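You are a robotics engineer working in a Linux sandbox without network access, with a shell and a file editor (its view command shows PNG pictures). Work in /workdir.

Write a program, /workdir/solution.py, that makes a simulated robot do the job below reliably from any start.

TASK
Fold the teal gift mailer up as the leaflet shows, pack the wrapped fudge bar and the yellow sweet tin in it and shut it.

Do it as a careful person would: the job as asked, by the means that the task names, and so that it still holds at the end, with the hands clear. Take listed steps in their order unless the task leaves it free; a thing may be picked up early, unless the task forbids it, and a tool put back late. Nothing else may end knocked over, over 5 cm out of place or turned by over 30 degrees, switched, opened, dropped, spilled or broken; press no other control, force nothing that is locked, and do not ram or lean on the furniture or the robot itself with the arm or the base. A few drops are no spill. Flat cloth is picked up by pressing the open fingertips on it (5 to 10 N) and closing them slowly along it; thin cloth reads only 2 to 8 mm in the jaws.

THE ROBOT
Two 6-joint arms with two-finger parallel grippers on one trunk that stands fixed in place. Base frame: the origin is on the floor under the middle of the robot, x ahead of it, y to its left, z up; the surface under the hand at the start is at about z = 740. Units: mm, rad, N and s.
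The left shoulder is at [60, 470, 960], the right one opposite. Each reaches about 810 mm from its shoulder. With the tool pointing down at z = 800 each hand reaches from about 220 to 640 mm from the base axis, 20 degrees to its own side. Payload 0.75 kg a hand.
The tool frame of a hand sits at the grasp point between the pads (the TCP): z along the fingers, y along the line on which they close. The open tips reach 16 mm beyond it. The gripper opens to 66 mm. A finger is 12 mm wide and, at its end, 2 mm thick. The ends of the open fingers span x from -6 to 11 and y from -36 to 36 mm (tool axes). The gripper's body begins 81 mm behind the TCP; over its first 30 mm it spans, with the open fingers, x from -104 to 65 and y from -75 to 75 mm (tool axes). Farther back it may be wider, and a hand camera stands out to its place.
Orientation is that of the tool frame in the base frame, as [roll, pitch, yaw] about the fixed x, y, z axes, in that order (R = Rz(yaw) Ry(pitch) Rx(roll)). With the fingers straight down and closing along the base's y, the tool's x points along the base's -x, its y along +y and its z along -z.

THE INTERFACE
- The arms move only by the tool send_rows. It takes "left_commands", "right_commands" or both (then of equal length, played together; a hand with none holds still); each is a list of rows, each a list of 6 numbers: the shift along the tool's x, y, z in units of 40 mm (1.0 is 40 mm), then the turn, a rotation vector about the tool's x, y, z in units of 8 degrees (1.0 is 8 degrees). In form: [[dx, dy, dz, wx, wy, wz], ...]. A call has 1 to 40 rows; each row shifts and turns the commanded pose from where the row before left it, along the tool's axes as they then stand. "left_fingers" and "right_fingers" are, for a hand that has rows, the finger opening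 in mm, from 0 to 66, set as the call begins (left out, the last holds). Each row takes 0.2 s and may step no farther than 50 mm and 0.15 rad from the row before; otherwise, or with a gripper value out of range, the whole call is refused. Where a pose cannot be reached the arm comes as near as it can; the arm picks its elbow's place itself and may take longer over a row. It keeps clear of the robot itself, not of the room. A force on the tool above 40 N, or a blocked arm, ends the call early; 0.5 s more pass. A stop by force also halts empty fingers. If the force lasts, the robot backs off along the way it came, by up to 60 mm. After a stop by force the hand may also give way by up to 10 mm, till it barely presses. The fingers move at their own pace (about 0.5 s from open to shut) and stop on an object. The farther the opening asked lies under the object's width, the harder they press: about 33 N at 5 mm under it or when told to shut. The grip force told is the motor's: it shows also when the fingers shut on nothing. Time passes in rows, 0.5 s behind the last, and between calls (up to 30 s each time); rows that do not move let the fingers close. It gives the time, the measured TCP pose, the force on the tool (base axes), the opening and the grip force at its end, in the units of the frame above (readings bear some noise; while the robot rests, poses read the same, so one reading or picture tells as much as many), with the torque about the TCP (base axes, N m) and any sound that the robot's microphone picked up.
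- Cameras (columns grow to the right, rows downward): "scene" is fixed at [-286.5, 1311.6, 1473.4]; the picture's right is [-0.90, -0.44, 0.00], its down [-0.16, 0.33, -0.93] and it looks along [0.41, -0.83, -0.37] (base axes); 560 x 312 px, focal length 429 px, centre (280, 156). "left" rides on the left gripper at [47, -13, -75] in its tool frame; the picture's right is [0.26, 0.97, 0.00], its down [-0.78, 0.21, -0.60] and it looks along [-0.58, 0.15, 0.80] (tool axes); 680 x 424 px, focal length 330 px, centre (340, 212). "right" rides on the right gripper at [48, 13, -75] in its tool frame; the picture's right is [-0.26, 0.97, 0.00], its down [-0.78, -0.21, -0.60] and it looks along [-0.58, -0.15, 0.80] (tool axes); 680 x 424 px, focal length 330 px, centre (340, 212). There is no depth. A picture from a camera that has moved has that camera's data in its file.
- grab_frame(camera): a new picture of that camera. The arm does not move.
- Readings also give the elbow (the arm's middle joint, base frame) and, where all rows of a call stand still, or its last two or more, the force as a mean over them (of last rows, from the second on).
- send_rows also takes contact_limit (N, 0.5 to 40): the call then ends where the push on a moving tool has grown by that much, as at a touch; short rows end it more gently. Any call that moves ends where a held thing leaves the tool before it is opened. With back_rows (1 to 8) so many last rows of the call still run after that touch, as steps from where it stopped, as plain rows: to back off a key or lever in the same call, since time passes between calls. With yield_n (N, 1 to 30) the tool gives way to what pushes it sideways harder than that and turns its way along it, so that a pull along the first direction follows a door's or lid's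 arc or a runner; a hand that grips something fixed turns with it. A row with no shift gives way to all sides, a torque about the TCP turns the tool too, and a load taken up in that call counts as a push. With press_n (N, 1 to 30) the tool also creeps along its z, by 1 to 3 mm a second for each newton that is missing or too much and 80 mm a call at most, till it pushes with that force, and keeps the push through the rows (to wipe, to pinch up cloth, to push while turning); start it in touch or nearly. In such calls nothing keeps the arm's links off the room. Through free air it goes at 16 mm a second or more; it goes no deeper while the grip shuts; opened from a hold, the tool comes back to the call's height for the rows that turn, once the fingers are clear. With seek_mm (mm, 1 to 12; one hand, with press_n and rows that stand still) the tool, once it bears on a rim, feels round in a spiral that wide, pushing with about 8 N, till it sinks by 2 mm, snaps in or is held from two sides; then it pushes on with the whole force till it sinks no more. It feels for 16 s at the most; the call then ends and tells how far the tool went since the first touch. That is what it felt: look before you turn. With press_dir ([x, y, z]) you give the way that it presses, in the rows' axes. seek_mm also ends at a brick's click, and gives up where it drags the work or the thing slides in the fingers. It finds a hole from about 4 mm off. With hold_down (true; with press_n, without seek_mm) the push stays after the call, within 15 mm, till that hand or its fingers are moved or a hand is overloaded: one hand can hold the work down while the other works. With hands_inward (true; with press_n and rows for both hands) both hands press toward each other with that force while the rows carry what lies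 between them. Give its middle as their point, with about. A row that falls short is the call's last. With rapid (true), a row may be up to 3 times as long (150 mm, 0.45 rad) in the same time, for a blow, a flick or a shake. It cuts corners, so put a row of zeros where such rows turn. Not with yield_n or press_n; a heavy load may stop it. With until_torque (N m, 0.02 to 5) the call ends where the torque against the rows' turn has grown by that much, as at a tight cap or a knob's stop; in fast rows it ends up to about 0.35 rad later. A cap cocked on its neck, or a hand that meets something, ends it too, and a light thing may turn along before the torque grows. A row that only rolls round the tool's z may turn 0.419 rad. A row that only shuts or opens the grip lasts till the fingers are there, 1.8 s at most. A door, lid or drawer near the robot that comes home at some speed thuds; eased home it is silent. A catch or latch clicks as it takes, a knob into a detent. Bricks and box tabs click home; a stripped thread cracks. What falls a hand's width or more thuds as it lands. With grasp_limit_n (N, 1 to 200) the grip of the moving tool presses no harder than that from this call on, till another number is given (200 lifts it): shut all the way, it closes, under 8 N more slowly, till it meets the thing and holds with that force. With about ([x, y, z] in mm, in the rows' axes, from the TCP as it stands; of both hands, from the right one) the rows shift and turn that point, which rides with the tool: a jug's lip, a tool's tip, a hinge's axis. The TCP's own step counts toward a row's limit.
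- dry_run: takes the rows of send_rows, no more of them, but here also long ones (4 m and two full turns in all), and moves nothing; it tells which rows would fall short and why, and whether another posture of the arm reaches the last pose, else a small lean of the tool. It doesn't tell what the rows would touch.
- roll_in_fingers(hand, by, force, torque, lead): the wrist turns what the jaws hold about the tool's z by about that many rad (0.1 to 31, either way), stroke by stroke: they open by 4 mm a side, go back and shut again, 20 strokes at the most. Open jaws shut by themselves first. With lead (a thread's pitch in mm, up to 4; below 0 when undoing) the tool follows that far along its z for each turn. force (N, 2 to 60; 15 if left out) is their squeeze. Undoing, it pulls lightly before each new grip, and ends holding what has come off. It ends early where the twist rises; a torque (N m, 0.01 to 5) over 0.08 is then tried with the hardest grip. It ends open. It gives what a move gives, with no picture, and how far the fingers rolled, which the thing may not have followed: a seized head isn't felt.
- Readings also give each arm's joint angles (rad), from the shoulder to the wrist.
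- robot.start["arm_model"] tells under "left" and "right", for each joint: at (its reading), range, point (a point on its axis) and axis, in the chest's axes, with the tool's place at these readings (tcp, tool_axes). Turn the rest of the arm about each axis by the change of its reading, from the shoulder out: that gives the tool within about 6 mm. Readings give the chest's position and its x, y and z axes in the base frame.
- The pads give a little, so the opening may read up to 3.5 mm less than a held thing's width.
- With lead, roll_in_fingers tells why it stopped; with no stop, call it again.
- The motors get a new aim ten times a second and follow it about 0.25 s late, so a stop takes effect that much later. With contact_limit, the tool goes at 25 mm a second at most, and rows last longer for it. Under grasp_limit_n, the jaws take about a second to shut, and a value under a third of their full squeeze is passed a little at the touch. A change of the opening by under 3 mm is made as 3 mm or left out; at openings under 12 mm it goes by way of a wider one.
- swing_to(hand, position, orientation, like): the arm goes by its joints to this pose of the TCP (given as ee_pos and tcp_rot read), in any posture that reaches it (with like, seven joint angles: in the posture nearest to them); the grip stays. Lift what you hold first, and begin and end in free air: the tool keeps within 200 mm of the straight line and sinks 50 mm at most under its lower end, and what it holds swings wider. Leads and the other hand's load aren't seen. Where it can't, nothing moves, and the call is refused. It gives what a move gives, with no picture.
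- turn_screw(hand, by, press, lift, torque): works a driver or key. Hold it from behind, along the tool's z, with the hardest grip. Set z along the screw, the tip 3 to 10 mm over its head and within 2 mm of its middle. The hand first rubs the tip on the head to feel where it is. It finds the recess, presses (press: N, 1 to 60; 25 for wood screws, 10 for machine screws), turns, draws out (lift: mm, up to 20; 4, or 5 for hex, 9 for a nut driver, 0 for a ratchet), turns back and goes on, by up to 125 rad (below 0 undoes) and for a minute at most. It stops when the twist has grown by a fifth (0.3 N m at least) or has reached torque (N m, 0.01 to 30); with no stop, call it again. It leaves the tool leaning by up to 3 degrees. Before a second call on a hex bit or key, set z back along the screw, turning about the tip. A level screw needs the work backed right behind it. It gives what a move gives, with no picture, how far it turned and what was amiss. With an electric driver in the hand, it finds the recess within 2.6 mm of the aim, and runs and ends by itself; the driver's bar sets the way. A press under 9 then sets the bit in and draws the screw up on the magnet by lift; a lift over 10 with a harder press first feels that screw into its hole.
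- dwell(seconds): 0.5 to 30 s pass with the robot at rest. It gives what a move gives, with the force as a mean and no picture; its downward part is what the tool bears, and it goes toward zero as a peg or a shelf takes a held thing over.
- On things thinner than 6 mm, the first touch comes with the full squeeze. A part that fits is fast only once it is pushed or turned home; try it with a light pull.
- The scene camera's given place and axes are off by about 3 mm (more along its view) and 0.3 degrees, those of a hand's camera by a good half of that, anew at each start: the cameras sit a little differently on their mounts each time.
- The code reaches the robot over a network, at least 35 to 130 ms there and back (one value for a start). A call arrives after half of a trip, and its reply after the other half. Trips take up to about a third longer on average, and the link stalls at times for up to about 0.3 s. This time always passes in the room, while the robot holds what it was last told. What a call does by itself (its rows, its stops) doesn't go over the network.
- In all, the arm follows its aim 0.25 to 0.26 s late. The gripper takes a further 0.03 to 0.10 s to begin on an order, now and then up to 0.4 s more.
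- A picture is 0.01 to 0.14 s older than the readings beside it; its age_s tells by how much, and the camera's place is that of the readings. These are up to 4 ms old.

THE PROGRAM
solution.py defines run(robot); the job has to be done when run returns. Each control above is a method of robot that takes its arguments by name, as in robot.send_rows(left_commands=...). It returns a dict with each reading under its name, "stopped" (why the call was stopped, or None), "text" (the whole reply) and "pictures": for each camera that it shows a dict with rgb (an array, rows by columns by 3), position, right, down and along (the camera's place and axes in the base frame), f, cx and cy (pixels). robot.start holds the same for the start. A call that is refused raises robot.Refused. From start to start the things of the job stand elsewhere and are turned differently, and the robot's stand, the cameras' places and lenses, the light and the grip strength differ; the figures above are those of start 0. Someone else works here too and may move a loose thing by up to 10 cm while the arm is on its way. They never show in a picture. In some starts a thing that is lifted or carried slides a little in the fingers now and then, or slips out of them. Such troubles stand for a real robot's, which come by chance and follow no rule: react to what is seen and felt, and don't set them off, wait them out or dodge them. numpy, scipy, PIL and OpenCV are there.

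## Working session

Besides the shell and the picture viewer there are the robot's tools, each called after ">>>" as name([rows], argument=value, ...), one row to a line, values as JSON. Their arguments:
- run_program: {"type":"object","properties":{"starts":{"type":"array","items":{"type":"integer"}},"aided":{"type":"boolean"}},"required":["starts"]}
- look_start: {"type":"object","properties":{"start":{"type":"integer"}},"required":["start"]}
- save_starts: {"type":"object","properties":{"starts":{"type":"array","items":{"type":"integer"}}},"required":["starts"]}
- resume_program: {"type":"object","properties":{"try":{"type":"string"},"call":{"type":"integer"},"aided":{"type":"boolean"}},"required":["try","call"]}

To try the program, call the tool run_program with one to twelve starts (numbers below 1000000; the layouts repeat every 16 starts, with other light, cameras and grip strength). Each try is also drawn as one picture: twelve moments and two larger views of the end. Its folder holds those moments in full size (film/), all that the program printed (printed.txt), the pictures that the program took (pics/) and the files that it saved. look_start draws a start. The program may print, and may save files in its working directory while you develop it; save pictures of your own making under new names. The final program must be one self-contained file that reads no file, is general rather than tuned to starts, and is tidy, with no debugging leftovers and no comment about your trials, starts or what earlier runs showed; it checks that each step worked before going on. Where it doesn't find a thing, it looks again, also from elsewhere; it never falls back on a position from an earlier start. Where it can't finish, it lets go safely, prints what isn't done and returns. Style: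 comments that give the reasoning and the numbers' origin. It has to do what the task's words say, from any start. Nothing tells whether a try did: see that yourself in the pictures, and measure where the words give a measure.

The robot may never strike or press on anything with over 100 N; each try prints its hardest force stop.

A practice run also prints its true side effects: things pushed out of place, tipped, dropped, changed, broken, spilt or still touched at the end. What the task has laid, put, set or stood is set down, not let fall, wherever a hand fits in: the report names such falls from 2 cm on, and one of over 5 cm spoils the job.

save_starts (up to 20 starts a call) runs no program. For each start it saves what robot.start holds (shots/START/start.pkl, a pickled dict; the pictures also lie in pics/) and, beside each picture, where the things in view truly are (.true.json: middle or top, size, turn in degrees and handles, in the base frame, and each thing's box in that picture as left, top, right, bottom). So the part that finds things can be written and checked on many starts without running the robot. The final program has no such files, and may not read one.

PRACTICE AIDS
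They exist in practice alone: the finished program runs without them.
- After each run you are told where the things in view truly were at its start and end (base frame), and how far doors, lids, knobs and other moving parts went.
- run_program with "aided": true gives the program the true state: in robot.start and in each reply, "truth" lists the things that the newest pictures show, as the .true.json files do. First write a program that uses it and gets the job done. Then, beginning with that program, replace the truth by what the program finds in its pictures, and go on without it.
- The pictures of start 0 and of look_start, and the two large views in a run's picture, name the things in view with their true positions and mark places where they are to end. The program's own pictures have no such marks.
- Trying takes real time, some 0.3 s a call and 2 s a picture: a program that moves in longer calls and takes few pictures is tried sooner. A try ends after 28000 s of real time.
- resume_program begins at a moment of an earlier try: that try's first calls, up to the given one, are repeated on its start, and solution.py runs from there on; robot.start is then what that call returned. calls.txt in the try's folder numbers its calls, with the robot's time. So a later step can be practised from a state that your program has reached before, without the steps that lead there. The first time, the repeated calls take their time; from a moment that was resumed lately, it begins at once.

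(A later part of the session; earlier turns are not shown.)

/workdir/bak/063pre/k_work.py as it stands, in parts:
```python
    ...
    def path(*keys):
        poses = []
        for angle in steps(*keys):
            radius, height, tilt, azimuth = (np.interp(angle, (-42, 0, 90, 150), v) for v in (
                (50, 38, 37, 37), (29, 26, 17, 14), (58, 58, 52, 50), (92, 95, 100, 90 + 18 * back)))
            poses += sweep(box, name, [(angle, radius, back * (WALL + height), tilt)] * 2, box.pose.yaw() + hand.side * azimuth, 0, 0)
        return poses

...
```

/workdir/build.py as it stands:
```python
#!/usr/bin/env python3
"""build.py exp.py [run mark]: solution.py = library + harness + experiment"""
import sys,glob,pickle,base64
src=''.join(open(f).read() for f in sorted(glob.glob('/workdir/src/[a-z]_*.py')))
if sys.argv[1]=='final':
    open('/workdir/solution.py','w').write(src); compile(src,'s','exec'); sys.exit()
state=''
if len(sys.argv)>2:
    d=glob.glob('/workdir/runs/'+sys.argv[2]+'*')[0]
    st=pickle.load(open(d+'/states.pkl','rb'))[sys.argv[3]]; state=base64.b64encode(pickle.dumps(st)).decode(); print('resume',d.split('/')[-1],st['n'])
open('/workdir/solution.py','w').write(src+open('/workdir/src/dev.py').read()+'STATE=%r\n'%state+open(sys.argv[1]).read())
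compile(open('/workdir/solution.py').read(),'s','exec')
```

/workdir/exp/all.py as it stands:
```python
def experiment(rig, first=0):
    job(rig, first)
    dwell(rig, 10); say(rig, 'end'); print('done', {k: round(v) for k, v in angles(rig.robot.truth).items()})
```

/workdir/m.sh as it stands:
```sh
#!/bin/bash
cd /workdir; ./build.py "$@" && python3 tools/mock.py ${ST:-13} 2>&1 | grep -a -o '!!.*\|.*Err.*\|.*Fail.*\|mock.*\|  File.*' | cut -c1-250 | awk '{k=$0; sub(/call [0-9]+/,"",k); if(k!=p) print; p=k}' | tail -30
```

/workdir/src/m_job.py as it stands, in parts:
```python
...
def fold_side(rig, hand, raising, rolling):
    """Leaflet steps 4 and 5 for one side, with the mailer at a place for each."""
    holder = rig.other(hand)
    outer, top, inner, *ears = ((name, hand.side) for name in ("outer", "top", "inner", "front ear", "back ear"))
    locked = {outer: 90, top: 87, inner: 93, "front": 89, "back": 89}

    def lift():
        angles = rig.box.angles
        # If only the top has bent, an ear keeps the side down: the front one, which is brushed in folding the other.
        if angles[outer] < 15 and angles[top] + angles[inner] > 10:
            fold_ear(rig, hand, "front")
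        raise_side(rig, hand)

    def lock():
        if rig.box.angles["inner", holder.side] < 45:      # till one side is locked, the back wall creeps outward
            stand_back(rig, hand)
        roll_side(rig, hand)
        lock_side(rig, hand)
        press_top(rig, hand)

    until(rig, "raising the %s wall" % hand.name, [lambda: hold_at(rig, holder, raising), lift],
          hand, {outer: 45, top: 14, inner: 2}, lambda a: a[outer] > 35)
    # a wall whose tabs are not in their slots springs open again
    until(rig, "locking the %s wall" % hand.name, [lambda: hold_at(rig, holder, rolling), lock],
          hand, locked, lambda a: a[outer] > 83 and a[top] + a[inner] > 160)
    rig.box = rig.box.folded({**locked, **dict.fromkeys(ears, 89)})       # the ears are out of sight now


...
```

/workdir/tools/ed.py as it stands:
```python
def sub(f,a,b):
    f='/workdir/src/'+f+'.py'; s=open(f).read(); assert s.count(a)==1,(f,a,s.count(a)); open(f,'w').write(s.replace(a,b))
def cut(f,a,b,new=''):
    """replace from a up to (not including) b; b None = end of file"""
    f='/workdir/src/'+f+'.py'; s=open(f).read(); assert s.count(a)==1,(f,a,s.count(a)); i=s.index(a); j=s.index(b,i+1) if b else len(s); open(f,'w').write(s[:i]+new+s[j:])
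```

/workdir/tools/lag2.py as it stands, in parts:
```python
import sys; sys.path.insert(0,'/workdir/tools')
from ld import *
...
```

>>> resume_program(try="084_start203", call=303, aided=true)

```text
start 203: the program ran to its end; ended at 901 s after 76 calls; force stops 0; side effects: giftbox front is still touched; giftbox right roll is still touched; picture: runs/086_start203/film.png
truly, at the start (base frame, mm): teal gift mailer middle [287.0, -144.0, 741.0], turned -103.0 degrees; wrapped fudge bar middle [329.0, 167.0, 749.0], turned 12.0 degrees; teal gift mailer inside top [291.0, -145.0, 743.0], turned -103.0 degrees; yellow sweet tin middle [569.0, 105.0, 749.0], turned -5.0 degrees; teal gift mailer back wall middle [369.0, -164.0, 741.0], turned to -0.0 degrees (shut 90.0, open 0.0); teal gift mailer lid middle [449.0, -183.0, 741.0], turned to -0.0 degrees (shut 90.0, open 0.0); teal gift mailer right back ear middle [342.0, -269.0, 741.0], turned to 0.0 degrees (shut 90.0, open 0.0); teal gift mailer right lid wing middle [426.0, -280.0, 741.0], turned to 0.0 degrees (shut 90.0, open 0.0); teal gift mailer right outer wall middle [259.0, -260.0, 741.0], turned to -0.0 degrees (shut 90.0, open 0.0); teal gift mailer left back ear middle [392.0, -58.0, 741.0], turned to 0.0 degrees (shut 90.0, open 0.0); teal gift mailer left lid wing middle [472.0, -86.0, 741.0], turned to 0.0 degrees (shut 90.0, open 0.0); teal gift mailer right wall top middle [251.0, -293.0, 741.0], turned to 0.0 degrees (shut 90.0, open 0.0); teal gift mailer tuck flap middle [525.0, -201.0, 741.0], turned to -0.0 degrees (shut 90.0, open 0.0); teal gift mailer left outer wall middle [314.0, -29.0, 741.0], turned to -0.0 degrees (shut 90.0, open 0.0); teal gift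 mailer front wall middle [205.0, -125.0, 741.0], turned to -0.0 degrees (shut 90.0, open 0.0); teal gift mailer right inner wall middle [244.0, -325.0, 741.0], turned to 0.0 degrees (shut 90.0, open 0.0)
truly, at the end (base frame, mm): teal gift mailer middle [397.0, -28.0, 741.0], turned -91.0 degrees; wrapped fudge bar middle [299.0, 323.0, 749.0], turned 0.0 degrees; teal gift mailer inside top [401.0, -28.0, 743.0], turned -91.0 degrees; yellow sweet tin middle [298.0, 257.0, 749.0], turned -1.0 degrees; teal gift mailer right front ear middle [365.0, -112.0, 771.0], turned to 89.4 degrees (shut 90.0, open 0.0); teal gift mailer front wall middle [343.0, -27.0, 772.0], turned to 88.7 degrees (shut 90.0, open 0.0); teal gift mailer right inner wall middle [395.0, -109.0, 772.0], turned to 87.0 degrees (shut 90.0, open 0.0); teal gift mailer right wall top middle [395.0, -113.0, 802.0], turned to 92.4 degrees (shut 90.0, open 0.0); teal gift mailer right outer wall middle [395.0, -116.0, 772.0], turned to 89.4 degrees (shut 90.0, open 0.0); teal gift mailer back wall middle [451.0, -29.0, 772.0], turned to 89.4 degrees (shut 90.0, open 0.0); teal gift mailer lid middle [452.0, -29.0, 854.0], turned to -0.3 degrees (shut 90.0, open 0.0); teal gift mailer left inner wall middle [398.0, 54.0, 772.0], turned to 86.8 degrees (shut 90.0, open 0.0); teal gift mailer right lid wing middle [450.0, -128.0, 855.0], turned to -0.3 degrees (shut 90.0, open 0.0); teal gift mailer left wall top middle [398.0, 57.0, 802.0], turned to 92.5 degrees (shut 90.0, open 0.0); teal gift mailer left outer wall middle [398.0, 61.0, 772.0], turned to 89.5 degrees (shut 90.0, open 0.0); teal gift mailer tuck flap middle [447.0, -29.0, 932.0], turned to 13.6 degrees (shut 90.0, open 0.0)
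truly, parts that move: teal gift mailer back wall turns from 90 (shut) to 0 (open) degrees: -0 at the start, -0 to 89.4 on the way, 89.4 at the end; teal gift mailer lid turns from 90 (shut) to 0 (open) degrees: -0 at the start, -0.4 to -0 on the way, -0.3 at the end; teal gift mailer right back ear turns from 90 (shut) to 0 (open) degrees: 0 at the start, 0 to 89.4 on the way, 89.4 at the end; teal gift mailer right lid wing turns from 90 (shut) to 0 (open) degrees: 0 at the start, -0.3 to 0 on the way, -0.3 at the end; teal gift mailer right outer wall turns from 90 (shut) to 0 (open) degrees: -0 at the start, -0 to 89.5 on the way, 89.4 at the end; teal gift mailer left back ear turns from 90 (shut) to 0 (open) degrees: 0 at the start, 0 to 90 on the way, 89.5 at the end; teal gift mailer left lid wing turns from 90 (shut) to 0 (open) degrees: 0 at the start, 0 to 1 on the way, 0.9 at the end; teal gift mailer right wall top turns from 90 (shut) to 0 (open) degrees: 0 at the start, 0 to 92.4 on the way, 92.4 at the end
done {'rFE': 89, 'FW': 89, 'rI': 87, 'rT': 92, 'rO': 89, 'BW': 89, 'lFE': 90, 'LID': 0, 'lI': 87, 'rW': 0, 'lT': 92, 'lO': 90}
tries 3 trouble 0
```

```bash
cd /workdir; cat runs/086*/log.txt | grep -av "place:" | cut -c1-200 | head -90
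```

```text
mark 4 303
== raising the left wall
304 drop_front:1 o1.8 l[-54  35  34] e[0 0 2] | FW 88 BW 88 lFE 70 lBE 81 rO 90 rT 88 rI 92 | 389,-3,-1
305 drop_front:2 o29.9 l[-53  34  35] e[ 0 -1  3] |  | 390,-4,-1
306 drop_front:4 o29.9 l[-53  68  83] e[2 2 0] | TF 14 | 390,-4,-1
309 seen 1 0.000 x 389(-1) y -2(+0) yaw -1(+0) lFE 84(+14)
315 take_front.pinch:5 o2.3 r[-57 -39  32] e[-2 -1 -1] | FW 90 | 390,-11,-5 tilt 1
316 carry_box:3 o2.2 r[-48 -56  32] e[-5  1  0] |  | 397,-27,-3 tilt 1
318 seen 1 0.000 x 397(+1) y -25(+1) yaw -3(-0) lFE 84(+14)
324 raise_side:10 o2.0 r[-55 -38  37] e[-5  1 -1] |  | 397,-27,-2 tilt 7
325 raise_side:11 l[  1 174  38] e[1 0 1] |  | 397,-27,-2 tilt 7
326 raise_side:12 o2.0 r[-54 -35  32] e[ 3 11 18] | lO 6 lT 2 lI 2 | 397,-27,-2 tilt 2
327 raise_side:14 l[  3  30 128] e[3 2 2] | FW 88 lO 2 lFE 72 | 397,-27,-2 tilt 1
328 raise_side:15 l[  4 186 145] e[4 0 3] | lT 24 lI -1 | 397,-27,-2
330 seen 1 0.000 x 397(-0) y -26(-0) yaw -2(+0) lO 4(+2) lT 15? lI 5? lFE 84(+12)
331 attempt.travel:4 l[-152  118  232] e[2 1 4] | rBE 89 | 397,-27,-2
332 seen 2 0.001 x 397(+0) y -26(-0) yaw -2(+0) lO 3(+1) lT 16? lI 6? lFE 84(+12)
== raising the left wall
336 fold_ear:18 l[-13  85  19] e[4 0 1] | lFE 97 | 396,-27,-2
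337 fold_ear:20 l[-29  55  17] e[9 4 2] | lFE 149 | 396,-27,-2
338 fold_ear:23 l[-16 140  50] e[2 1 2] | lFE 82 | 396,-27,-1
343 raise_side:10 o2.0 r[-56 -37  36] e[-5  0 -2] |  | 396,-28,-2 tilt 6
344 raise_side:11 l[  0 174  38] e[0 0 0] |  | 396,-28,-2 tilt 6
345 raise_side:12 o2.0 r[-55 -34  32] e[ 3 10 18] |  | 396,-26,-1 tilt 1
346 raise_side:14 l[  6  31 129] e[6 3 3] | lO 77 lT 59 lI 10 lFE 88 lBE 88 | 397,-27,-2 tilt 1
347 raise_side:15 l[  3 187 144] e[3 1 2] | lO 35 lT 30 lI 1 lFE 82 rI 90 | 397,-27,-2 tilt 1
348 attempt.travel:4 l[-76 171 228] e[6 2 0] | lBE 82 rT 89 | 396,-27,-1 tilt 1
349 seen 1 0.000 x 396(-0) y -27(-1) yaw -2(+0) lO 37(+1) lT 22? lI 9?
351 seen 2 0.000 x 396(+0) y -27(-1) yaw -2(+0) lO 37(+1) lT 21(-9)? lI 10?
mark raising the left wall 351
== locking the left wall
352 roll_side:3 o2.0 r[-55 -33  32] e[ 3 10 18] |  | 396,-27,-1 tilt 1
354 roll_side:10 o55.1 l[-1 67 56] e[1 1 1] | lO 90 lT 75 lI 10 lFE 90 lBE 90 | 396,-27,-1 tilt 1
355 roll_side:12 o50.0 l[ 1 67 42] e[3 1 2] | lT 99 | 396,-27,-2
   STOP 356 stopped in row 3 (left hand): the held thing left the tool; the commanded pose is now the measured one
357 roll_side:12 o39.1 l[ 1 71 35] e[3 1 5] | lI 32 rT 90 rI 89 | 396,-28,-1
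   STOP 358 stopped in row 1 (left hand): the held thing left the tool; the commanded pose is now the measured one
359 roll_side:12 o27.7 l[ 1 76 35] e[3 1 3] | lI 46 | 397,-29,-1
   STOP 360 stopped in row 1 (left hand): the held thing left the tool; the commanded pose is now the measured one
361 roll_side:12 o19.1 l[ 0 81 36] e[2 1 0] | lI 61 | 396,-28,-1
362 lock_side:8 o17.8 l[-1 83 36] e[ 1 -2 -2] | FW 89 lO 89 lT 96 lI 65 | 396,-28,0 tilt 1
363 lock_side:9 o16.6 l[-1 83 37] e[ 1 -2 -1] | lT 92 lI 71 | 396,-28,0 tilt 1
364 lock_side:12 o11.9 l[ 0 85 39] e[ 1  2 -2] | lT 62 lI 114 rT 92 rI 88 | 396,-28,-1 tilt 1
    365 heard: click, click
365 lock_side:13 o8.5 l[ 1 86 38] e[2 3 1] | lT 81 lI 100 | 397,-28,-1 tilt 1
366 lock_side:14 o12.8 l[ 1 88 36] e[11 -9 20] | lO 90 lT 94 lI 86 | 397,-28,-1
367 lock_side:15 o12.8 l[ 1 88 38] e[ 2 -4  2] |  | 397,-28,-1 tilt 1
368 lock_side:18 o29.9 l[-1 86 86] e[1 1 1] | lT 92 | 397,-28,-1
372 press_top.press:4 l[-3 84 62] e[ 12 -12  26] |  | 397,-28,-1
373 press_top.let_go:5 l[ -2  84 100] e[ 1  1 -2] |  | 397,-28,-1
375 seen 1 0.000 x 398(+2) y -27(-0) yaw -1(-0) FW 86(-3) BW 90(+1) lO 89(-0) lT 89(-4)? lI 93(+6)? lFE 84(-6) lBE 84(-5) rT 88(-5) rI 93(+6)
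377 seen 2 0.000 x 398(+2) y -26(+0) yaw -1(+0) FW 88(-0) BW 90(+0) lO 89(-0) lT 89(-4)? lI 93(+6)? lFE 85(-5) rT 88(-5) rI 93(+6)
mark locking the left wall 377
378 job.travel:6 l[-104  243  291] e[-1 -1  1] | rFE 89 | 397,-28,-1
379 end |  | 397,-28,-1
```

```bash
cd /workdir; python3 - <<'E'
import sys; sys.path.insert(0,'/workdir/tools')
from ed import *
sub('m_job','lambda a: a[outer] > 35)','lambda a: a[outer] + (a[top] + a[inner]) / 2 > 43)')
E
cp -r src bak/087; ./m.sh exp/all.py | tail -3
```

```text
!! call 98 {'left rail platform': 10}
!! call 110 {'left d405 platform': 8}
mock time 951 s, 408 calls
```

>>> run_program(starts=[208,209,210,211,212,213,214,215,216,217,218,219], aided=true)

```text
start 208: the program ran to its end; ended at 1178 s after 525 calls; force stops 0; side effects: none; picture: runs/087_start208/film.png
truly, at the start (base frame, mm): teal gift mailer middle [428.0, -168.0, 741.0], turned -125.0 degrees; wrapped fudge bar middle [351.0, 206.0, 749.0], turned 28.0 degrees; teal gift mailer inside top [431.0, -170.0, 743.0], turned -125.0 degrees; yellow sweet tin middle [446.0, 108.0, 749.0], turned 41.0 degrees; teal gift mailer left front ear middle [423.0, -32.0, 741.0], turned to -0.0 degrees (shut 90.0, open 0.0); teal gift mailer front wall middle [359.0, -120.0, 741.0], turned to 0.0 degrees (shut 90.0, open 0.0); teal gift mailer right front ear middle [298.0, -209.0, 741.0], turned to -0.0 degrees (shut 90.0, open 0.0); teal gift mailer left inner wall middle [535.0, -16.0, 741.0], turned to 0.0 degrees (shut 90.0, open 0.0); teal gift mailer left wall top middle [516.0, -43.0, 741.0], turned to 0.0 degrees (shut 90.0, open 0.0); teal gift mailer right outer wall middle [359.0, -265.0, 741.0], turned to -0.0 degrees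 (shut 90.0, open 0.0); teal gift mailer left outer wall middle [497.0, -71.0, 741.0], turned to -0.0 degrees (shut 90.0, open 0.0); teal gift mailer right wall top middle [339.0, -293.0, 741.0], turned to 0.0 degrees (shut 90.0, open 0.0); teal gift mailer right inner wall middle [320.0, -320.0, 741.0], turned to 0.0 degrees (shut 90.0, open 0.0); teal gift mailer back wall middle [496.0, -217.0, 741.0], turned to -0.0 degrees (shut 90.0, open 0.0); teal gift mailer right back ear middle [432.0, -304.0, 741.0], turned to 0.0 degrees (shut 90.0, open 0.0); teal gift mailer left back ear middle [558.0, -127.0, 741.0], turned to 0.0 degrees (shut 90.0, open 0.0)
truly, at the end (base frame, mm): teal gift mailer middle [373.0, 96.0, 741.0], turned -97.0 degrees; teal gift mailer left wall top middle [383.0, 181.0, 803.0], turned to 89.1 degrees (shut 90.0, open 0.0); teal gift mailer lid middle [373.0, 96.0, 800.0], turned to 91.4 degrees (shut 90.0, open 0.0); teal gift mailer left lid wing middle [383.0, 172.0, 778.0], turned to 92.3 degrees (shut 90.0, open 0.0); teal gift mailer left outer wall middle [383.0, 184.0, 772.0], turned to 89.5 degrees (shut 90.0, open 0.0); teal gift mailer left inner wall middle [382.0, 177.0, 773.0], turned to 90.2 degrees (shut 90.0, open 0.0); teal gift mailer front wall middle [320.0, 103.0, 772.0], turned to 89.2 degrees (shut 90.0, open 0.0); teal gift mailer tuck flap middle [322.0, 102.0, 771.0], turned to 88.2 degrees (shut 90.0, open 0.0); teal gift mailer right wall top middle [363.0, 12.0, 803.0], turned to 89.2 degrees (shut 90.0, open 0.0); teal gift mailer back wall middle [426.0, 90.0, 772.0], turned to 91.2 degrees (shut 90.0, open 0.0); teal gift mailer right lid wing middle [365.0, 20.0, 778.0], turned to 91.0 degrees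 (shut 90.0, open 0.0); teal gift mailer right inner wall middle [364.0, 16.0, 773.0], turned to 90.1 degrees (shut 90.0, open 0.0); teal gift mailer right outer wall middle [363.0, 8.0, 772.0], turned to 89.5 degrees (shut 90.0, open 0.0); leaflet middle [580.0, -599.0, 873.0], turned -102.0 degrees
truly, parts that move: teal gift mailer left front ear turns from 90 (shut) to 0 (open) degrees: -0 at the start, -49.8 to 155.9 on the way, 89.5 at the end; teal gift mailer front wall turns from 90 (shut) to 0 (open) degrees: 0 at the start, 0 to 152.5 on the way, 89.2 at the end; teal gift mailer right front ear turns from 90 (shut) to 0 (open) degrees: -0 at the start, -49.8 to 154.1 on the way, 89.5 at the end; teal gift mailer left inner wall turns from 90 (shut) to 0 (open) degrees: 0 at the start, -0.1 to 106.4 on the way, 90.2 at the end; teal gift mailer left wall top turns from 90 (shut) to 0 (open) degrees: 0 at the start, 0 to 99.7 on the way, 89.1 at the end; teal gift mailer right outer wall turns from 90 (shut) to 0 (open) degrees: -0 at the start, -0.1 to 90.4 on the way, 89.5 at the end; teal gift mailer left outer wall turns from 90 (shut) to 0 (open) degrees: -0 at the start, -0 to 90.4 on the way, 89.5 at the end; teal gift mailer right wall top turns from 90 (shut) to 0 (open) degrees: 0 at the start, -0.2 to 95 on the way, 89.2 at the end
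done {'lT': 89, 'lFE': 90, 'LID': 91, 'lW': 92, 'lO': 90, 'lI': 90, 'FW': 89, 'lBE': 90, 'TF': 88, 'rT': 89, 'BW': 91, 'rW': 91}
tries 18 trouble 1

start 209: the program ran to its end; ended at 1186 s after 533 calls; force stops 1, the hardest at 40 N; side effects: none; picture: runs/087_start209/film.png
truly, at the start (base frame, mm): teal gift mailer middle [369.0, -182.0, 741.0], turned -90.0 degrees; wrapped fudge bar middle [335.0, 141.0, 749.0], turned -12.0 degrees; teal gift mailer inside top [373.0, -182.0, 743.0], turned -90.0 degrees; yellow sweet tin middle [522.0, 36.0, 749.0], turned -20.0 degrees; teal gift mailer front wall middle [285.0, -182.0, 741.0], turned to 0.0 degrees (shut 90.0, open 0.0); teal gift mailer right outer wall middle [370.0, -301.0, 741.0], turned to -0.0 degrees (shut 90.0, open 0.0); teal gift mailer right front ear middle [287.0, -291.0, 741.0], turned to -0.0 degrees (shut 90.0, open 0.0); teal gift mailer right wall top middle [370.0, -335.0, 741.0], turned to 0.0 degrees (shut 90.0, open 0.0); teal gift mailer back wall middle [453.0, -181.0, 741.0], turned to -0.0 degrees (shut 90.0, open 0.0); teal gift mailer right back ear middle [452.0, -290.0, 741.0], turned to 0.0 degrees (shut 90.0, open 0.0); teal gift mailer right inner wall middle [370.0, -368.0, 741.0], turned to 0.0 degrees (shut 90.0, open 0.0); teal gift mailer left front ear middle [286.0, -74.0, 741.0], turned to -0.0 degrees (shut 90.0, open 0.0); teal gift mailer left outer wall middle [368.0, -63.0, 741.0], turned to -0.0 degrees (shut 90.0, open 0.0); teal gift mailer left back ear middle [451.0, -73.0, 741.0], turned to 0.0 degrees (shut 90.0, open 0.0); teal gift mailer lid middle [535.0, -181.0, 741.0], turned to -0.0 degrees (shut 90.0, open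 0.0); teal gift mailer right lid wing middle [536.0, -280.0, 741.0], turned to 0.0 degrees (shut 90.0, open 0.0)
truly, at the end (base frame, mm): teal gift mailer left wall top middle [375.0, 186.0, 803.0], turned to 87.4 degrees (shut 90.0, open 0.0); teal gift mailer left front ear middle [345.0, 189.0, 771.0], turned to 89.5 degrees (shut 90.0, open 0.0); teal gift mailer lid middle [366.0, 101.0, 800.0], turned to 91.3 degrees (shut 90.0, open 0.0); teal gift mailer left outer wall middle [376.0, 189.0, 772.0], turned to 89.5 degrees (shut 90.0, open 0.0); teal gift mailer left inner wall middle [375.0, 182.0, 773.0], turned to 91.9 degrees (shut 90.0, open 0.0); teal gift mailer front wall middle [312.0, 107.0, 772.0], turned to 89.2 degrees (shut 90.0, open 0.0); teal gift mailer tuck flap middle [315.0, 107.0, 771.0], turned to 88.3 degrees (shut 90.0, open 0.0); teal gift mailer right wall top middle [356.0, 16.0, 802.0], turned to 92.4 degrees (shut 90.0, open 0.0); teal gift mailer back wall middle [418.0, 95.0, 772.0], turned to 91.1 degrees (shut 90.0, open 0.0); teal gift mailer right lid wing middle [358.0, 25.0, 778.0], turned to 90.8 degrees (shut 90.0, open 0.0); teal gift mailer right front ear middle [326.0, 20.0, 771.0], turned to 89.5 degrees (shut 90.0, open 0.0); teal gift mailer right inner wall middle [357.0, 20.0, 772.0], turned to 86.9 degrees (shut 90.0, open 0.0); teal gift mailer right outer wall middle [356.0, 13.0, 772.0], turned to 89.6 degrees (shut 90.0, open 0.0); leaflet middle [553.0, -530.0, 873.0], turned -87.0 degrees
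truly, parts that move: teal gift mailer front wall turns from 90 (shut) to 0 (open) degrees: 0 at the start, 0 to 150.9 on the way, 89.2 at the end; teal gift mailer right outer wall turns from 90 (shut) to 0 (open) degrees: -0 at the start, -0 to 90.4 on the way, 89.6 at the end; teal gift mailer right front ear turns from 90 (shut) to 0 (open) degrees: -0 at the start, -44.1 to 159.8 on the way, 89.5 at the end; teal gift mailer right wall top turns from 90 (shut) to 0 (open) degrees: 0 at the start, -0.1 to 99.3 on the way, 92.4 at the end; teal gift mailer back wall turns from 90 (shut) to 0 (open) degrees: -0 at the start, -0 to 153.3 on the way, 91.1 at the end; teal gift mailer right back ear turns from 90 (shut) to 0 (open) degrees: 0 at the start, -44.1 to 155.2 on the way, 89.5 at the end; teal gift mailer right inner wall turns from 90 (shut) to 0 (open) degrees: 0 at the start, 0 to 122.4 on the way, 86.9 at the end; teal gift mailer left front ear turns from 90 (shut) to 0 (open) degrees: -0 at the start, -44.1 to 156 on the way, 89.5 at the end
done {'lT': 87, 'lFE': 90, 'LID': 91, 'lW': 91, 'lO': 90, 'lI': 92, 'FW': 89, 'TF': 88, 'lBE': 90, 'rT': 92, 'BW': 91, 'rW': 91}
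tries 20 trouble 1

start 210: the program ran to its end; ended at 1071 s after 507 calls; force stops 0; side effects: none; picture: runs/087_start210/film.png
truly, at the start (base frame, mm): teal gift mailer middle [305.0, -172.0, 741.0], turned -62.0 degrees; wrapped fudge bar middle [311.0, 168.0, 749.0], turned -29.0 degrees; teal gift mailer inside top [309.0, -170.0, 743.0], turned -62.0 degrees; yellow sweet tin middle [553.0, 108.0, 749.0], turned 19.0 degrees; teal gift mailer right wall top middle [376.0, -307.0, 741.0], turned to 0.0 degrees (shut 90.0, open 0.0); teal gift mailer right inner wall middle [391.0, -337.0, 741.0], turned to 0.0 degrees (shut 90.0, open 0.0); teal gift mailer right back ear middle [428.0, -230.0, 741.0], turned to 0.0 degrees (shut 90.0, open 0.0); teal gift mailer right outer wall middle [360.0, -277.0, 741.0], turned to -0.0 degrees (shut 90.0, open 0.0); teal gift mailer left lid wing middle [407.0, -6.0, 741.0], turned to 0.0 degrees (shut 90.0, open 0.0); teal gift mailer right lid wing middle [499.0, -182.0, 741.0], turned to 0.0 degrees (shut 90.0, open 0.0); teal gift mailer right front ear middle [282.0, -306.0, 741.0], turned to -0.0 degrees (shut 90.0, open 0.0); teal gift mailer left back ear middle [328.0, -37.0, 741.0], turned to 0.0 degrees (shut 90.0, open 0.0); teal gift mailer left inner wall middle [219.0, -7.0, 741.0], turned to 0.0 degrees (shut 90.0, open 0.0); teal gift mailer back wall middle [380.0, -133.0, 741.0], turned to -0.0 degrees (shut 90.0, open 0.0); teal gift mailer left wall top middle [234.0, -36.0, 741.0], turned to 0.0 degrees (shut 90.0, open 0.0); teal gift mailer left outer wall middle [250.0, -66.0, 741.0], turned to -0.0 degrees (shut 90.0, open 0.0)
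truly, at the end (base frame, mm): teal gift mailer middle [388.0, 86.0, 741.0], turned -96.0 degrees; wrapped fudge bar middle [305.0, 317.0, 758.0], turned 2.0 degrees; teal gift mailer inside top [392.0, 86.0, 743.0], turned -96.0 degrees; yellow sweet tin middle [410.0, 57.0, 752.0], turned -93.0 degrees; teal gift mailer tuck flap middle [492.0, 76.0, 923.0], turned to 14.1 degrees (shut 90.0, open 0.0); teal gift mailer lid middle [464.0, 79.0, 850.0], turned to -24.1 degrees (shut 90.0, open 0.0); teal gift mailer left lid wing middle [474.0, 177.0, 850.0], turned to -0.0 degrees (shut 90.0, open 0.0); teal gift mailer left wall top middle [396.0, 171.0, 802.0], turned to 92.7 degrees (shut 90.0, open 0.0); teal gift mailer front wall middle [334.0, 92.0, 772.0], turned to 88.9 degrees (shut 90.0, open 0.0); teal gift mailer right wall top middle [380.0, 1.0, 803.0], turned to 87.0 degrees (shut 90.0, open 0.0); teal gift mailer right lid wing middle [455.0, -20.0, 850.0], turned to 0.1 degrees (shut 90.0, open 0.0); teal gift mailer left front ear middle [366.0, 174.0, 771.0], turned to 89.5 degrees (shut 90.0, open 0.0); teal gift mailer left inner wall middle [396.0, 167.0, 772.0], turned to 86.7 degrees (shut 90.0, open 0.0); teal gift mailer left outer wall middle [397.0, 174.0, 772.0], turned to 89.5 degrees (shut 90.0, open 0.0); teal gift mailer back wall middle [442.0, 81.0, 772.0], turned to 88.9 degrees (shut 90.0, open 0.0); teal gift mailer right inner wall middle [380.0, 5.0, 773.0], turned to 92.3 degrees (shut 90.0, open 0.0)
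truly, parts that move: teal gift mailer right wall top turns from 90 (shut) to 0 (open) degrees: 0 at the start, -0.1 to 96.2 on the way, 87 at the end; teal gift mailer right inner wall turns from 90 (shut) to 0 (open) degrees: 0 at the start, -0.1 to 122.8 on the way, 92.3 at the end; teal gift mailer right back ear turns from 90 (shut) to 0 (open) degrees: 0 at the start, -33.8 to 153.7 on the way, 89.5 at the end; teal gift mailer right outer wall turns from 90 (shut) to 0 (open) degrees: -0 at the start, -0 to 90.4 on the way, 89.5 at the end; teal gift mailer left lid wing turns from 90 (shut) to 0 (open) degrees: 0 at the start, 0 to 0.2 on the way, -0 at the end; teal gift mailer right lid wing turns from 90 (shut) to 0 (open) degrees: 0 at the start, 0 to 0.1 on the way, 0.1 at the end; teal gift mailer right front ear turns from 90 (shut) to 0 (open) degrees: -0 at the start, -42 to 154.4 on the way, 89.5 at the end; teal gift mailer left back ear turns from 90 (shut) to 0 (open) degrees: 0 at the start, -33.8 to 155.4 on the way, 89.5 at the end
FAILED the fudge bar was not found [('run', 2232), ('experiment', 2319), ('job', 2314), ('pack_things', 2048), ('find_thing', 1311)]
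tries 15 trouble 4

start 211: the program ran to its end; ended at 1181 s after 540 calls; force stops 0; side effects: none; picture: runs/087_start211/film.png
truly, at the start (base frame, mm): teal gift mailer middle [379.0, -180.0, 741.0], turned -81.0 degrees; wrapped fudge bar middle [359.0, 131.0, 749.0], turned -33.0 degrees; teal gift mailer inside top [382.0, -179.0, 743.0], turned -81.0 degrees; yellow sweet tin middle [540.0, 78.0, 749.0], turned 23.0 degrees; teal gift mailer left inner wall middle [349.0, 4.0, 741.0], turned to 0.0 degrees (shut 90.0, open 0.0); teal gift mailer left wall top middle [354.0, -29.0, 741.0], turned to 0.0 degrees (shut 90.0, open 0.0); teal gift mailer back wall middle [462.0, -167.0, 741.0], turned to -0.0 degrees (shut 90.0, open 0.0); teal gift mailer right outer wall middle [397.0, -298.0, 741.0], turned to -0.0 degrees (shut 90.0, open 0.0); teal gift mailer left back ear middle [443.0, -60.0, 741.0], turned to 0.0 degrees (shut 90.0, open 0.0); teal gift mailer left outer wall middle [360.0, -63.0, 741.0], turned to -0.0 degrees (shut 90.0, open 0.0); teal gift mailer front wall middle [296.0, -193.0, 741.0], turned to 0.0 degrees (shut 90.0, open 0.0); teal gift mailer right back ear middle [477.0, -274.0, 741.0], turned to 0.0 degrees (shut 90.0, open 0.0); teal gift mailer right wall top middle [403.0, -331.0, 741.0], turned to 0.0 degrees (shut 90.0, open 0.0); teal gift mailer right front ear middle [314.0, -300.0, 741.0], turned to -0.0 degrees (shut 90.0, open 0.0); teal gift mailer left lid wing middle [527.0, -56.0, 741.0], turned to 0.0 degrees (shut 90.0, open 0.0); teal gift mailer right inner wall middle [408.0, -364.0, 741.0], turned to 0.0 degrees (shut 90.0, open 0.0)
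truly, at the end (base frame, mm): teal gift mailer middle [367.0, 99.0, 741.0], turned -96.0 degrees; teal gift mailer left wall top middle [376.0, 183.0, 803.0], turned to 87.9 degrees (shut 90.0, open 0.0); teal gift mailer left lid wing middle [375.0, 175.0, 787.0], turned to 91.6 degrees (shut 90.0, open 0.0); teal gift mailer lid middle [370.0, 98.0, 809.0], turned to 83.1 degrees (shut 90.0, open 0.0); teal gift mailer tuck flap middle [318.0, 104.0, 789.0], turned to 95.2 degrees (shut 90.0, open 0.0); teal gift mailer left inner wall middle [376.0, 179.0, 773.0], turned to 91.4 degrees (shut 90.0, open 0.0); teal gift mailer left outer wall middle [377.0, 187.0, 772.0], turned to 89.5 degrees (shut 90.0, open 0.0); teal gift mailer front wall middle [314.0, 104.0, 772.0], turned to 89.5 degrees (shut 90.0, open 0.0); teal gift mailer back wall middle [421.0, 93.0, 772.0], turned to 89.3 degrees (shut 90.0, open 0.0); teal gift mailer right wall top middle [358.0, 14.0, 802.0], turned to 93.3 degrees (shut 90.0, open 0.0); teal gift mailer right inner wall middle [359.0, 18.0, 772.0], turned to 86.1 degrees (shut 90.0, open 0.0); teal gift mailer right outer wall middle [358.0, 10.0, 772.0], turned to 89.6 degrees (shut 90.0, open 0.0); leaflet middle [605.0, -574.0, 873.0], turned -90.0 degrees
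truly, parts that move: teal gift mailer left inner wall turns from 90 (shut) to 0 (open) degrees: 0 at the start, -0.1 to 112.8 on the way, 91.4 at the end; teal gift mailer left wall top turns from 90 (shut) to 0 (open) degrees: 0 at the start, 0 to 99.7 on the way, 87.9 at the end; teal gift mailer back wall turns from 90 (shut) to 0 (open) degrees: -0 at the start, -0 to 150.1 on the way, 89.3 at the end; teal gift mailer right outer wall turns from 90 (shut) to 0 (open) degrees: -0 at the start, -0 to 90.4 on the way, 89.6 at the end; teal gift mailer left back ear turns from 90 (shut) to 0 (open) degrees: 0 at the start, -33.2 to 153.7 on the way, 89.5 at the end; teal gift mailer left outer wall turns from 90 (shut) to 0 (open) degrees: -0 at the start, -0 to 90.4 on the way, 89.5 at the end; teal gift mailer front wall turns from 90 (shut) to 0 (open) degrees: 0 at the start, 0 to 152.7 on the way, 89.5 at the end; teal gift mailer right back ear turns from 90 (shut) to 0 (open) degrees: 0 at the start, -33.2 to 160 on the way, 89.5 at the end
FAILED the lid does not stay shut [('run', 2232), ('experiment', 2319), ('job', 2314), ('shut_lid', 2104)]
tries 18 trouble 5

start 212: the program ran to its end; ended at 1131 s after 509 calls; force stops 0; side effects: none; picture: runs/087_start212/film.png
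truly, at the start (base frame, mm): teal gift mailer middle [272.0, -151.0, 741.0], turned -93.0 degrees; wrapped fudge bar middle [307.0, 142.0, 749.0], turned 5.0 degrees; teal gift mailer inside top [276.0, -151.0, 743.0], turned -93.0 degrees; yellow sweet tin middle [496.0, 116.0, 749.0], turned 43.0 degrees; teal gift mailer left inner wall middle [281.0, 35.0, 741.0], turned to 0.0 degrees (shut 90.0, open 0.0); teal gift mailer left wall top middle [279.0, 2.0, 741.0], turned to 0.0 degrees (shut 90.0, open 0.0); teal gift mailer left outer wall middle [278.0, -32.0, 741.0], turned to -0.0 degrees (shut 90.0, open 0.0); teal gift mailer left back ear middle [360.0, -47.0, 741.0], turned to 0.0 degrees (shut 90.0, open 0.0); teal gift mailer back wall middle [356.0, -155.0, 741.0], turned to -0.0 degrees (shut 90.0, open 0.0); teal gift mailer left front ear middle [195.0, -38.0, 741.0], turned to -0.0 degrees (shut 90.0, open 0.0); teal gift mailer left lid wing middle [443.0, -60.0, 741.0], turned to 0.0 degrees (shut 90.0, open 0.0); teal gift mailer right back ear middle [349.0, -263.0, 741.0], turned to 0.0 degrees (shut 90.0, open 0.0); teal gift mailer right outer wall middle [266.0, -270.0, 741.0], turned to -0.0 degrees (shut 90.0, open 0.0); teal gift mailer front wall middle [188.0, -147.0, 741.0], turned to -0.0 degrees (shut 90.0, open 0.0); teal gift mailer lid middle [438.0, -159.0, 741.0], turned to -0.0 degrees (shut 90.0, open 0.0); teal gift mailer right wall top middle [264.0, -304.0, 741.0], turned to 0.0 degrees (shut 90.0, open 0.0)
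truly, at the end (base frame, mm): teal gift mailer middle [373.0, 102.0, 741.0], turned -97.0 degrees; teal gift mailer left wall top middle [383.0, 186.0, 803.0], turned to 89.0 degrees (shut 90.0, open 0.0); teal gift mailer lid middle [373.0, 101.0, 800.0], turned to 91.4 degrees (shut 90.0, open 0.0); teal gift mailer left outer wall middle [383.0, 189.0, 772.0], turned to 89.5 degrees (shut 90.0, open 0.0); teal gift mailer left inner wall middle [383.0, 182.0, 773.0], turned to 90.3 degrees (shut 90.0, open 0.0); teal gift mailer front wall middle [319.0, 108.0, 772.0], turned to 89.2 degrees (shut 90.0, open 0.0); teal gift mailer tuck flap middle [322.0, 108.0, 771.0], turned to 88.2 degrees (shut 90.0, open 0.0); teal gift mailer right wall top middle [362.0, 17.0, 802.0], turned to 93.7 degrees (shut 90.0, open 0.0); teal gift mailer back wall middle [425.0, 95.0, 772.0], turned to 91.2 degrees (shut 90.0, open 0.0); teal gift mailer right lid wing middle [364.0, 26.0, 778.0], turned to 92.7 degrees (shut 90.0, open 0.0); teal gift mailer right inner wall middle [363.0, 21.0, 772.0], turned to 85.6 degrees (shut 90.0, open 0.0); teal gift mailer right outer wall middle [362.0, 14.0, 772.0], turned to 89.6 degrees (shut 90.0, open 0.0); leaflet middle [578.0, -569.0, 873.0], turned -85.0 degrees
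truly, parts that move: teal gift mailer left inner wall turns from 90 (shut) to 0 (open) degrees: 0 at the start, 0 to 113.1 on the way, 90.3 at the end; teal gift mailer left wall top turns from 90 (shut) to 0 (open) degrees: 0 at the start, -0.4 to 99.7 on the way, 89 at the end; teal gift mailer left outer wall turns from 90 (shut) to 0 (open) degrees: -0 at the start, -0 to 90.4 on the way, 89.5 at the end; teal gift mailer left back ear turns from 90 (shut) to 0 (open) degrees: 0 at the start, -40.3 to 159 on the way, 89.5 at the end; teal gift mailer back wall turns from 90 (shut) to 0 (open) degrees: -0 at the start, -0 to 152.1 on the way, 91.2 at the end; teal gift mailer left front ear turns from 90 (shut) to 0 (open) degrees: -0 at the start, -48.5 to 161.7 on the way, 89.5 at the end; teal gift mailer left lid wing turns from 90 (shut) to 0 (open) degrees: 0 at the start, -16.1 to 172 on the way, 91 at the end; teal gift mailer right back ear turns from 90 (shut) to 0 (open) degrees: 0 at the start, -40.3 to 158.8 on the way, 89.5 at the end
done {'lT': 89, 'lFE': 90, 'lW': 91, 'LID': 91, 'lO': 90, 'lI': 90, 'FW': 89, 'lBE': 90, 'TF': 88, 'rT': 94, 'BW': 91, 'rW': 93}
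tries 18 trouble 0

start 213: the program ran to its end; ended at 1146 s after 498 calls; force stops 0; side effects: none; picture: runs/087_start213/film.png
truly, at the start (base frame, mm): teal gift mailer middle [304.0, -176.0, 741.0], turned -82.0 degrees; wrapped fudge bar middle [360.0, 157.0, 749.0], turned -10.0 degrees; teal gift mailer inside top [308.0, -176.0, 743.0], turned -82.0 degrees; yellow sweet tin middle [486.0, 172.0, 749.0], turned 43.0 degrees; teal gift mailer right outer wall middle [319.0, -294.0, 741.0], turned to -0.0 degrees (shut 90.0, open 0.0); teal gift mailer right back ear middle [400.0, -273.0, 741.0], turned to 0.0 degrees (shut 90.0, open 0.0); teal gift mailer right wall top middle [324.0, -328.0, 741.0], turned to 0.0 degrees (shut 90.0, open 0.0); teal gift mailer back wall middle [387.0, -165.0, 741.0], turned to -0.0 degrees (shut 90.0, open 0.0); teal gift mailer left inner wall middle [279.0, 8.0, 741.0], turned to 0.0 degrees (shut 90.0, open 0.0); teal gift mailer right front ear middle [236.0, -295.0, 741.0], turned to -0.0 degrees (shut 90.0, open 0.0); teal gift mailer right inner wall middle [328.0, -361.0, 741.0], turned to 0.0 degrees (shut 90.0, open 0.0); teal gift mailer front wall middle [221.0, -187.0, 741.0], turned to 0.0 degrees (shut 90.0, open 0.0); teal gift mailer right lid wing middle [482.0, -253.0, 741.0], turned to 0.0 degrees (shut 90.0, open 0.0); teal gift mailer left wall top middle [284.0, -25.0, 741.0], turned to 0.0 degrees (shut 90.0, open 0.0); teal gift mailer lid middle [469.0, -155.0, 741.0], turned to -0.0 degrees (shut 90.0, open 0.0); teal gift mailer left back ear middle [371.0, -58.0, 741.0], turned to 0.0 degrees (shut 90.0, open 0.0)
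truly, at the end (base frame, mm): teal gift mailer left wall top middle [388.0, 181.0, 803.0], turned to 89.2 degrees (shut 90.0, open 0.0); teal gift mailer left lid wing middle [388.0, 173.0, 778.0], turned to 90.8 degrees (shut 90.0, open 0.0); teal gift mailer lid middle [377.0, 97.0, 800.0], turned to 91.3 degrees (shut 90.0, open 0.0); teal gift mailer left outer wall middle [389.0, 185.0, 772.0], turned to 89.5 degrees (shut 90.0, open 0.0); teal gift mailer left inner wall middle [388.0, 177.0, 773.0], turned to 90.2 degrees (shut 90.0, open 0.0); teal gift mailer front wall middle [324.0, 104.0, 772.0], turned to 89.2 degrees (shut 90.0, open 0.0); teal gift mailer tuck flap middle [327.0, 103.0, 771.0], turned to 88.2 degrees (shut 90.0, open 0.0); teal gift mailer right wall top middle [366.0, 12.0, 802.0], turned to 93.3 degrees (shut 90.0, open 0.0); teal gift mailer back wall middle [430.0, 90.0, 772.0], turned to 91.2 degrees (shut 90.0, open 0.0); teal gift mailer right lid wing middle [368.0, 21.0, 778.0], turned to 91.0 degrees (shut 90.0, open 0.0); teal gift mailer right inner wall middle [367.0, 16.0, 772.0], turned to 86.0 degrees (shut 90.0, open 0.0); teal gift mailer right outer wall middle [366.0, 9.0, 772.0], turned to 89.6 degrees (shut 90.0, open 0.0); leaflet middle [587.0, -600.0, 873.0], turned -94.0 degrees
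truly, parts that move: teal gift mailer right outer wall turns from 90 (shut) to 0 (open) degrees: -0 at the start, -0 to 90.4 on the way, 89.6 at the end; teal gift mailer right back ear turns from 90 (shut) to 0 (open) degrees: 0 at the start, -33.7 to 156.5 on the way, 89.5 at the end; teal gift mailer right wall top turns from 90 (shut) to 0 (open) degrees: 0 at the start, -0.1 to 98.5 on the way, 93.3 at the end; teal gift mailer back wall turns from 90 (shut) to 0 (open) degrees: -0 at the start, -0 to 150.2 on the way, 91.2 at the end; teal gift mailer left inner wall turns from 90 (shut) to 0 (open) degrees: 0 at the start, -0.2 to 107.1 on the way, 90.2 at the end; teal gift mailer right front ear turns from 90 (shut) to 0 (open) degrees: -0 at the start, -28 to 149.4 on the way, 89.5 at the end; teal gift mailer right inner wall turns from 90 (shut) to 0 (open) degrees: 0 at the start, -0.1 to 122.8 on the way, 86 at the end; teal gift mailer front wall turns from 90 (shut) to 0 (open) degrees: 0 at the start, 0 to 147.2 on the way, 89.2 at the end
done {'lT': 89, 'lFE': 90, 'lW': 91, 'LID': 91, 'lO': 90, 'lI': 90, 'FW': 89, 'TF': 88, 'lBE': 90, 'rT': 93, 'BW': 91, 'rW': 91}
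tries 18 trouble 0

start 214: the program ran to its end; ended at 1168 s after 527 calls; force stops 0; side effects: none; picture: runs/087_start214/film.png
truly, at the start (base frame, mm): teal gift mailer middle [368.0, -170.0, 741.0], turned -88.0 degrees; wrapped fudge bar middle [337.0, 178.0, 749.0], turned -28.0 degrees; teal gift mailer inside top [372.0, -170.0, 743.0], turned -88.0 degrees; yellow sweet tin middle [469.0, 84.0, 749.0], turned 2.0 degrees; teal gift mailer right back ear middle [454.0, -277.0, 741.0], turned to 0.0 degrees (shut 90.0, open 0.0); teal gift mailer right wall top middle [373.0, -323.0, 741.0], turned to 0.0 degrees (shut 90.0, open 0.0); teal gift mailer right outer wall middle [372.0, -289.0, 741.0], turned to -0.0 degrees (shut 90.0, open 0.0); teal gift mailer right inner wall middle [373.0, -356.0, 741.0], turned to 0.0 degrees (shut 90.0, open 0.0); teal gift mailer right lid wing middle [538.0, -265.0, 741.0], turned to 0.0 degrees (shut 90.0, open 0.0); teal gift mailer back wall middle [453.0, -168.0, 741.0], turned to -0.0 degrees (shut 90.0, open 0.0); teal gift mailer right front ear middle [289.0, -281.0, 741.0], turned to -0.0 degrees (shut 90.0, open 0.0); teal gift mailer lid middle [535.0, -166.0, 741.0], turned to -0.0 degrees (shut 90.0, open 0.0); leaflet middle [525.0, -539.0, 873.0], turned -96.0 degrees; teal gift mailer left inner wall middle [363.0, 16.0, 741.0], turned to 0.0 degrees (shut 90.0, open 0.0); teal gift mailer front wall middle [285.0, -173.0, 741.0], turned to 0.0 degrees (shut 90.0, open 0.0); teal gift mailer left wall top middle [364.0, -18.0, 741.0], turned to 0.0 degrees (shut 90.0, open 0.0)
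truly, at the end (base frame, mm): teal gift mailer middle [372.0, 85.0, 741.0], turned -102.0 degrees; wrapped fudge bar middle [351.0, 98.0, 752.0], turned -101.0 degrees; teal gift mailer inside top [376.0, 84.0, 743.0], turned -102.0 degrees; yellow sweet tin middle [388.0, 56.0, 752.0], turned -101.0 degrees; teal gift mailer tuck flap middle [412.0, 76.0, 916.0], turned to 73.9 degrees (shut 90.0, open 0.0); teal gift mailer lid middle [430.0, 73.0, 854.0], turned to -7.5 degrees (shut 90.0, open 0.0); teal gift mailer left lid wing middle [424.0, 152.0, 857.0], turned to 90.9 degrees (shut 90.0, open 0.0); teal gift mailer right lid wing middle [392.0, 2.0, 857.0], turned to 91.0 degrees (shut 90.0, open 0.0); teal gift mailer left wall top middle [390.0, 168.0, 803.0], turned to 86.6 degrees (shut 90.0, open 0.0); teal gift mailer back wall middle [424.0, 74.0, 772.0], turned to 90.4 degrees (shut 90.0, open 0.0); teal gift mailer left outer wall middle [390.0, 172.0, 772.0], turned to 89.5 degrees (shut 90.0, open 0.0); teal gift mailer right wall top middle [354.0, 2.0, 802.0], turned to 91.0 degrees (shut 90.0, open 0.0); teal gift mailer right inner wall middle [355.0, 5.0, 772.0], turned to 88.3 degrees (shut 90.0, open 0.0); teal gift mailer front wall middle [319.0, 96.0, 772.0], turned to 89.6 degrees (shut 90.0, open 0.0); teal gift mailer right front ear middle [325.0, 8.0, 771.0], turned to 89.5 degrees (shut 90.0, open 0.0); leaflet middle [526.0, -539.0, 873.0], turned -96.0 degrees
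truly, parts that move: teal gift mailer right back ear turns from 90 (shut) to 0 (open) degrees: 0 at the start, -33.4 to 159.3 on the way, 89.5 at the end; teal gift mailer right wall top turns from 90 (shut) to 0 (open) degrees: 0 at the start, 0 to 98.7 on the way, 91 at the end; teal gift mailer right outer wall turns from 90 (shut) to 0 (open) degrees: -0 at the start, -0 to 90.4 on the way, 89.5 at the end; teal gift mailer right inner wall turns from 90 (shut) to 0 (open) degrees: 0 at the start, -0.1 to 119.4 on the way, 88.3 at the end; teal gift mailer right lid wing turns from 90 (shut) to 0 (open) degrees: 0 at the start, 0 to 172 on the way, 91 at the end; teal gift mailer back wall turns from 90 (shut) to 0 (open) degrees: -0 at the start, -0 to 150.2 on the way, 90.4 at the end; teal gift mailer right front ear turns from 90 (shut) to 0 (open) degrees: -0 at the start, -36.6 to 153.5 on the way, 89.5 at the end; teal gift mailer lid turns from 90 (shut) to 0 (open) degrees: -0 at the start, -57 to 11.8 on the way, -7.5 at the end
FAILED the mailer could not be made out [('shut_lid', 2097), ('<lambda>', 2273), ('_until', 2293), ('until', 1915), ('inspect', 1238)]
tries 21 trouble 17

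start 215: the program ran to its end; ended at 1187 s after 526 calls; force stops 0; side effects: none; picture: runs/087_start215/film.png
truly, at the start (base frame, mm): teal gift mailer middle [349.0, -185.0, 741.0], turned -93.0 degrees; wrapped fudge bar middle [279.0, 118.0, 749.0], turned 13.0 degrees; teal gift mailer inside top [353.0, -185.0, 743.0], turned -93.0 degrees; yellow sweet tin middle [489.0, 167.0, 749.0], turned 29.0 degrees; teal gift mailer back wall middle [433.0, -190.0, 741.0], turned to -0.0 degrees (shut 90.0, open 0.0); teal gift mailer right outer wall middle [342.0, -304.0, 741.0], turned to -0.0 degrees (shut 90.0, open 0.0); teal gift mailer front wall middle [266.0, -180.0, 741.0], turned to 0.0 degrees (shut 90.0, open 0.0); teal gift mailer right back ear middle [425.0, -298.0, 741.0], turned to 0.0 degrees (shut 90.0, open 0.0); teal gift mailer left inner wall middle [360.0, 1.0, 741.0], turned to 0.0 degrees (shut 90.0, open 0.0); teal gift mailer right front ear middle [260.0, -289.0, 741.0], turned to -0.0 degrees (shut 90.0, open 0.0); teal gift mailer right wall top middle [340.0, -338.0, 741.0], turned to 0.0 degrees (shut 90.0, open 0.0); teal gift mailer left wall top middle [358.0, -33.0, 741.0], turned to 0.0 degrees (shut 90.0, open 0.0); teal gift mailer left outer wall middle [356.0, -66.0, 741.0], turned to -0.0 degrees (shut 90.0, open 0.0); teal gift mailer left back ear middle [438.0, -82.0, 741.0], turned to 0.0 degrees (shut 90.0, open 0.0); teal gift mailer lid middle [516.0, -195.0, 741.0], turned to -0.0 degrees (shut 90.0, open 0.0); teal gift mailer left front ear middle [273.0, -72.0, 741.0], turned to -0.0 degrees (shut 90.0, open 0.0)
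truly, at the end (base frame, mm): teal gift mailer middle [364.0, 100.0, 741.0], turned -97.0 degrees; teal gift mailer left wall top middle [375.0, 185.0, 803.0], turned to 87.5 degrees (shut 90.0, open 0.0); teal gift mailer lid middle [364.0, 100.0, 800.0], turned to 91.3 degrees (shut 90.0, open 0.0); teal gift mailer left outer wall middle [375.0, 188.0, 772.0], turned to 89.5 degrees (shut 90.0, open 0.0); teal gift mailer left inner wall middle [374.0, 181.0, 773.0], turned to 91.8 degrees (shut 90.0, open 0.0); teal gift mailer front wall middle [310.0, 107.0, 772.0], turned to 89.2 degrees (shut 90.0, open 0.0); teal gift mailer tuck flap middle [313.0, 107.0, 771.0], turned to 88.3 degrees (shut 90.0, open 0.0); teal gift mailer right wall top middle [353.0, 16.0, 802.0], turned to 93.6 degrees (shut 90.0, open 0.0); teal gift mailer back wall middle [416.0, 94.0, 772.0], turned to 91.2 degrees (shut 90.0, open 0.0); teal gift mailer right lid wing middle [355.0, 25.0, 778.0], turned to 91.8 degrees (shut 90.0, open 0.0); teal gift mailer right inner wall middle [353.0, 20.0, 772.0], turned to 85.7 degrees (shut 90.0, open 0.0); teal gift mailer right outer wall middle [352.0, 13.0, 772.0], turned to 89.6 degrees (shut 90.0, open 0.0); leaflet middle [533.0, -555.0, 873.0], turned -96.0 degrees
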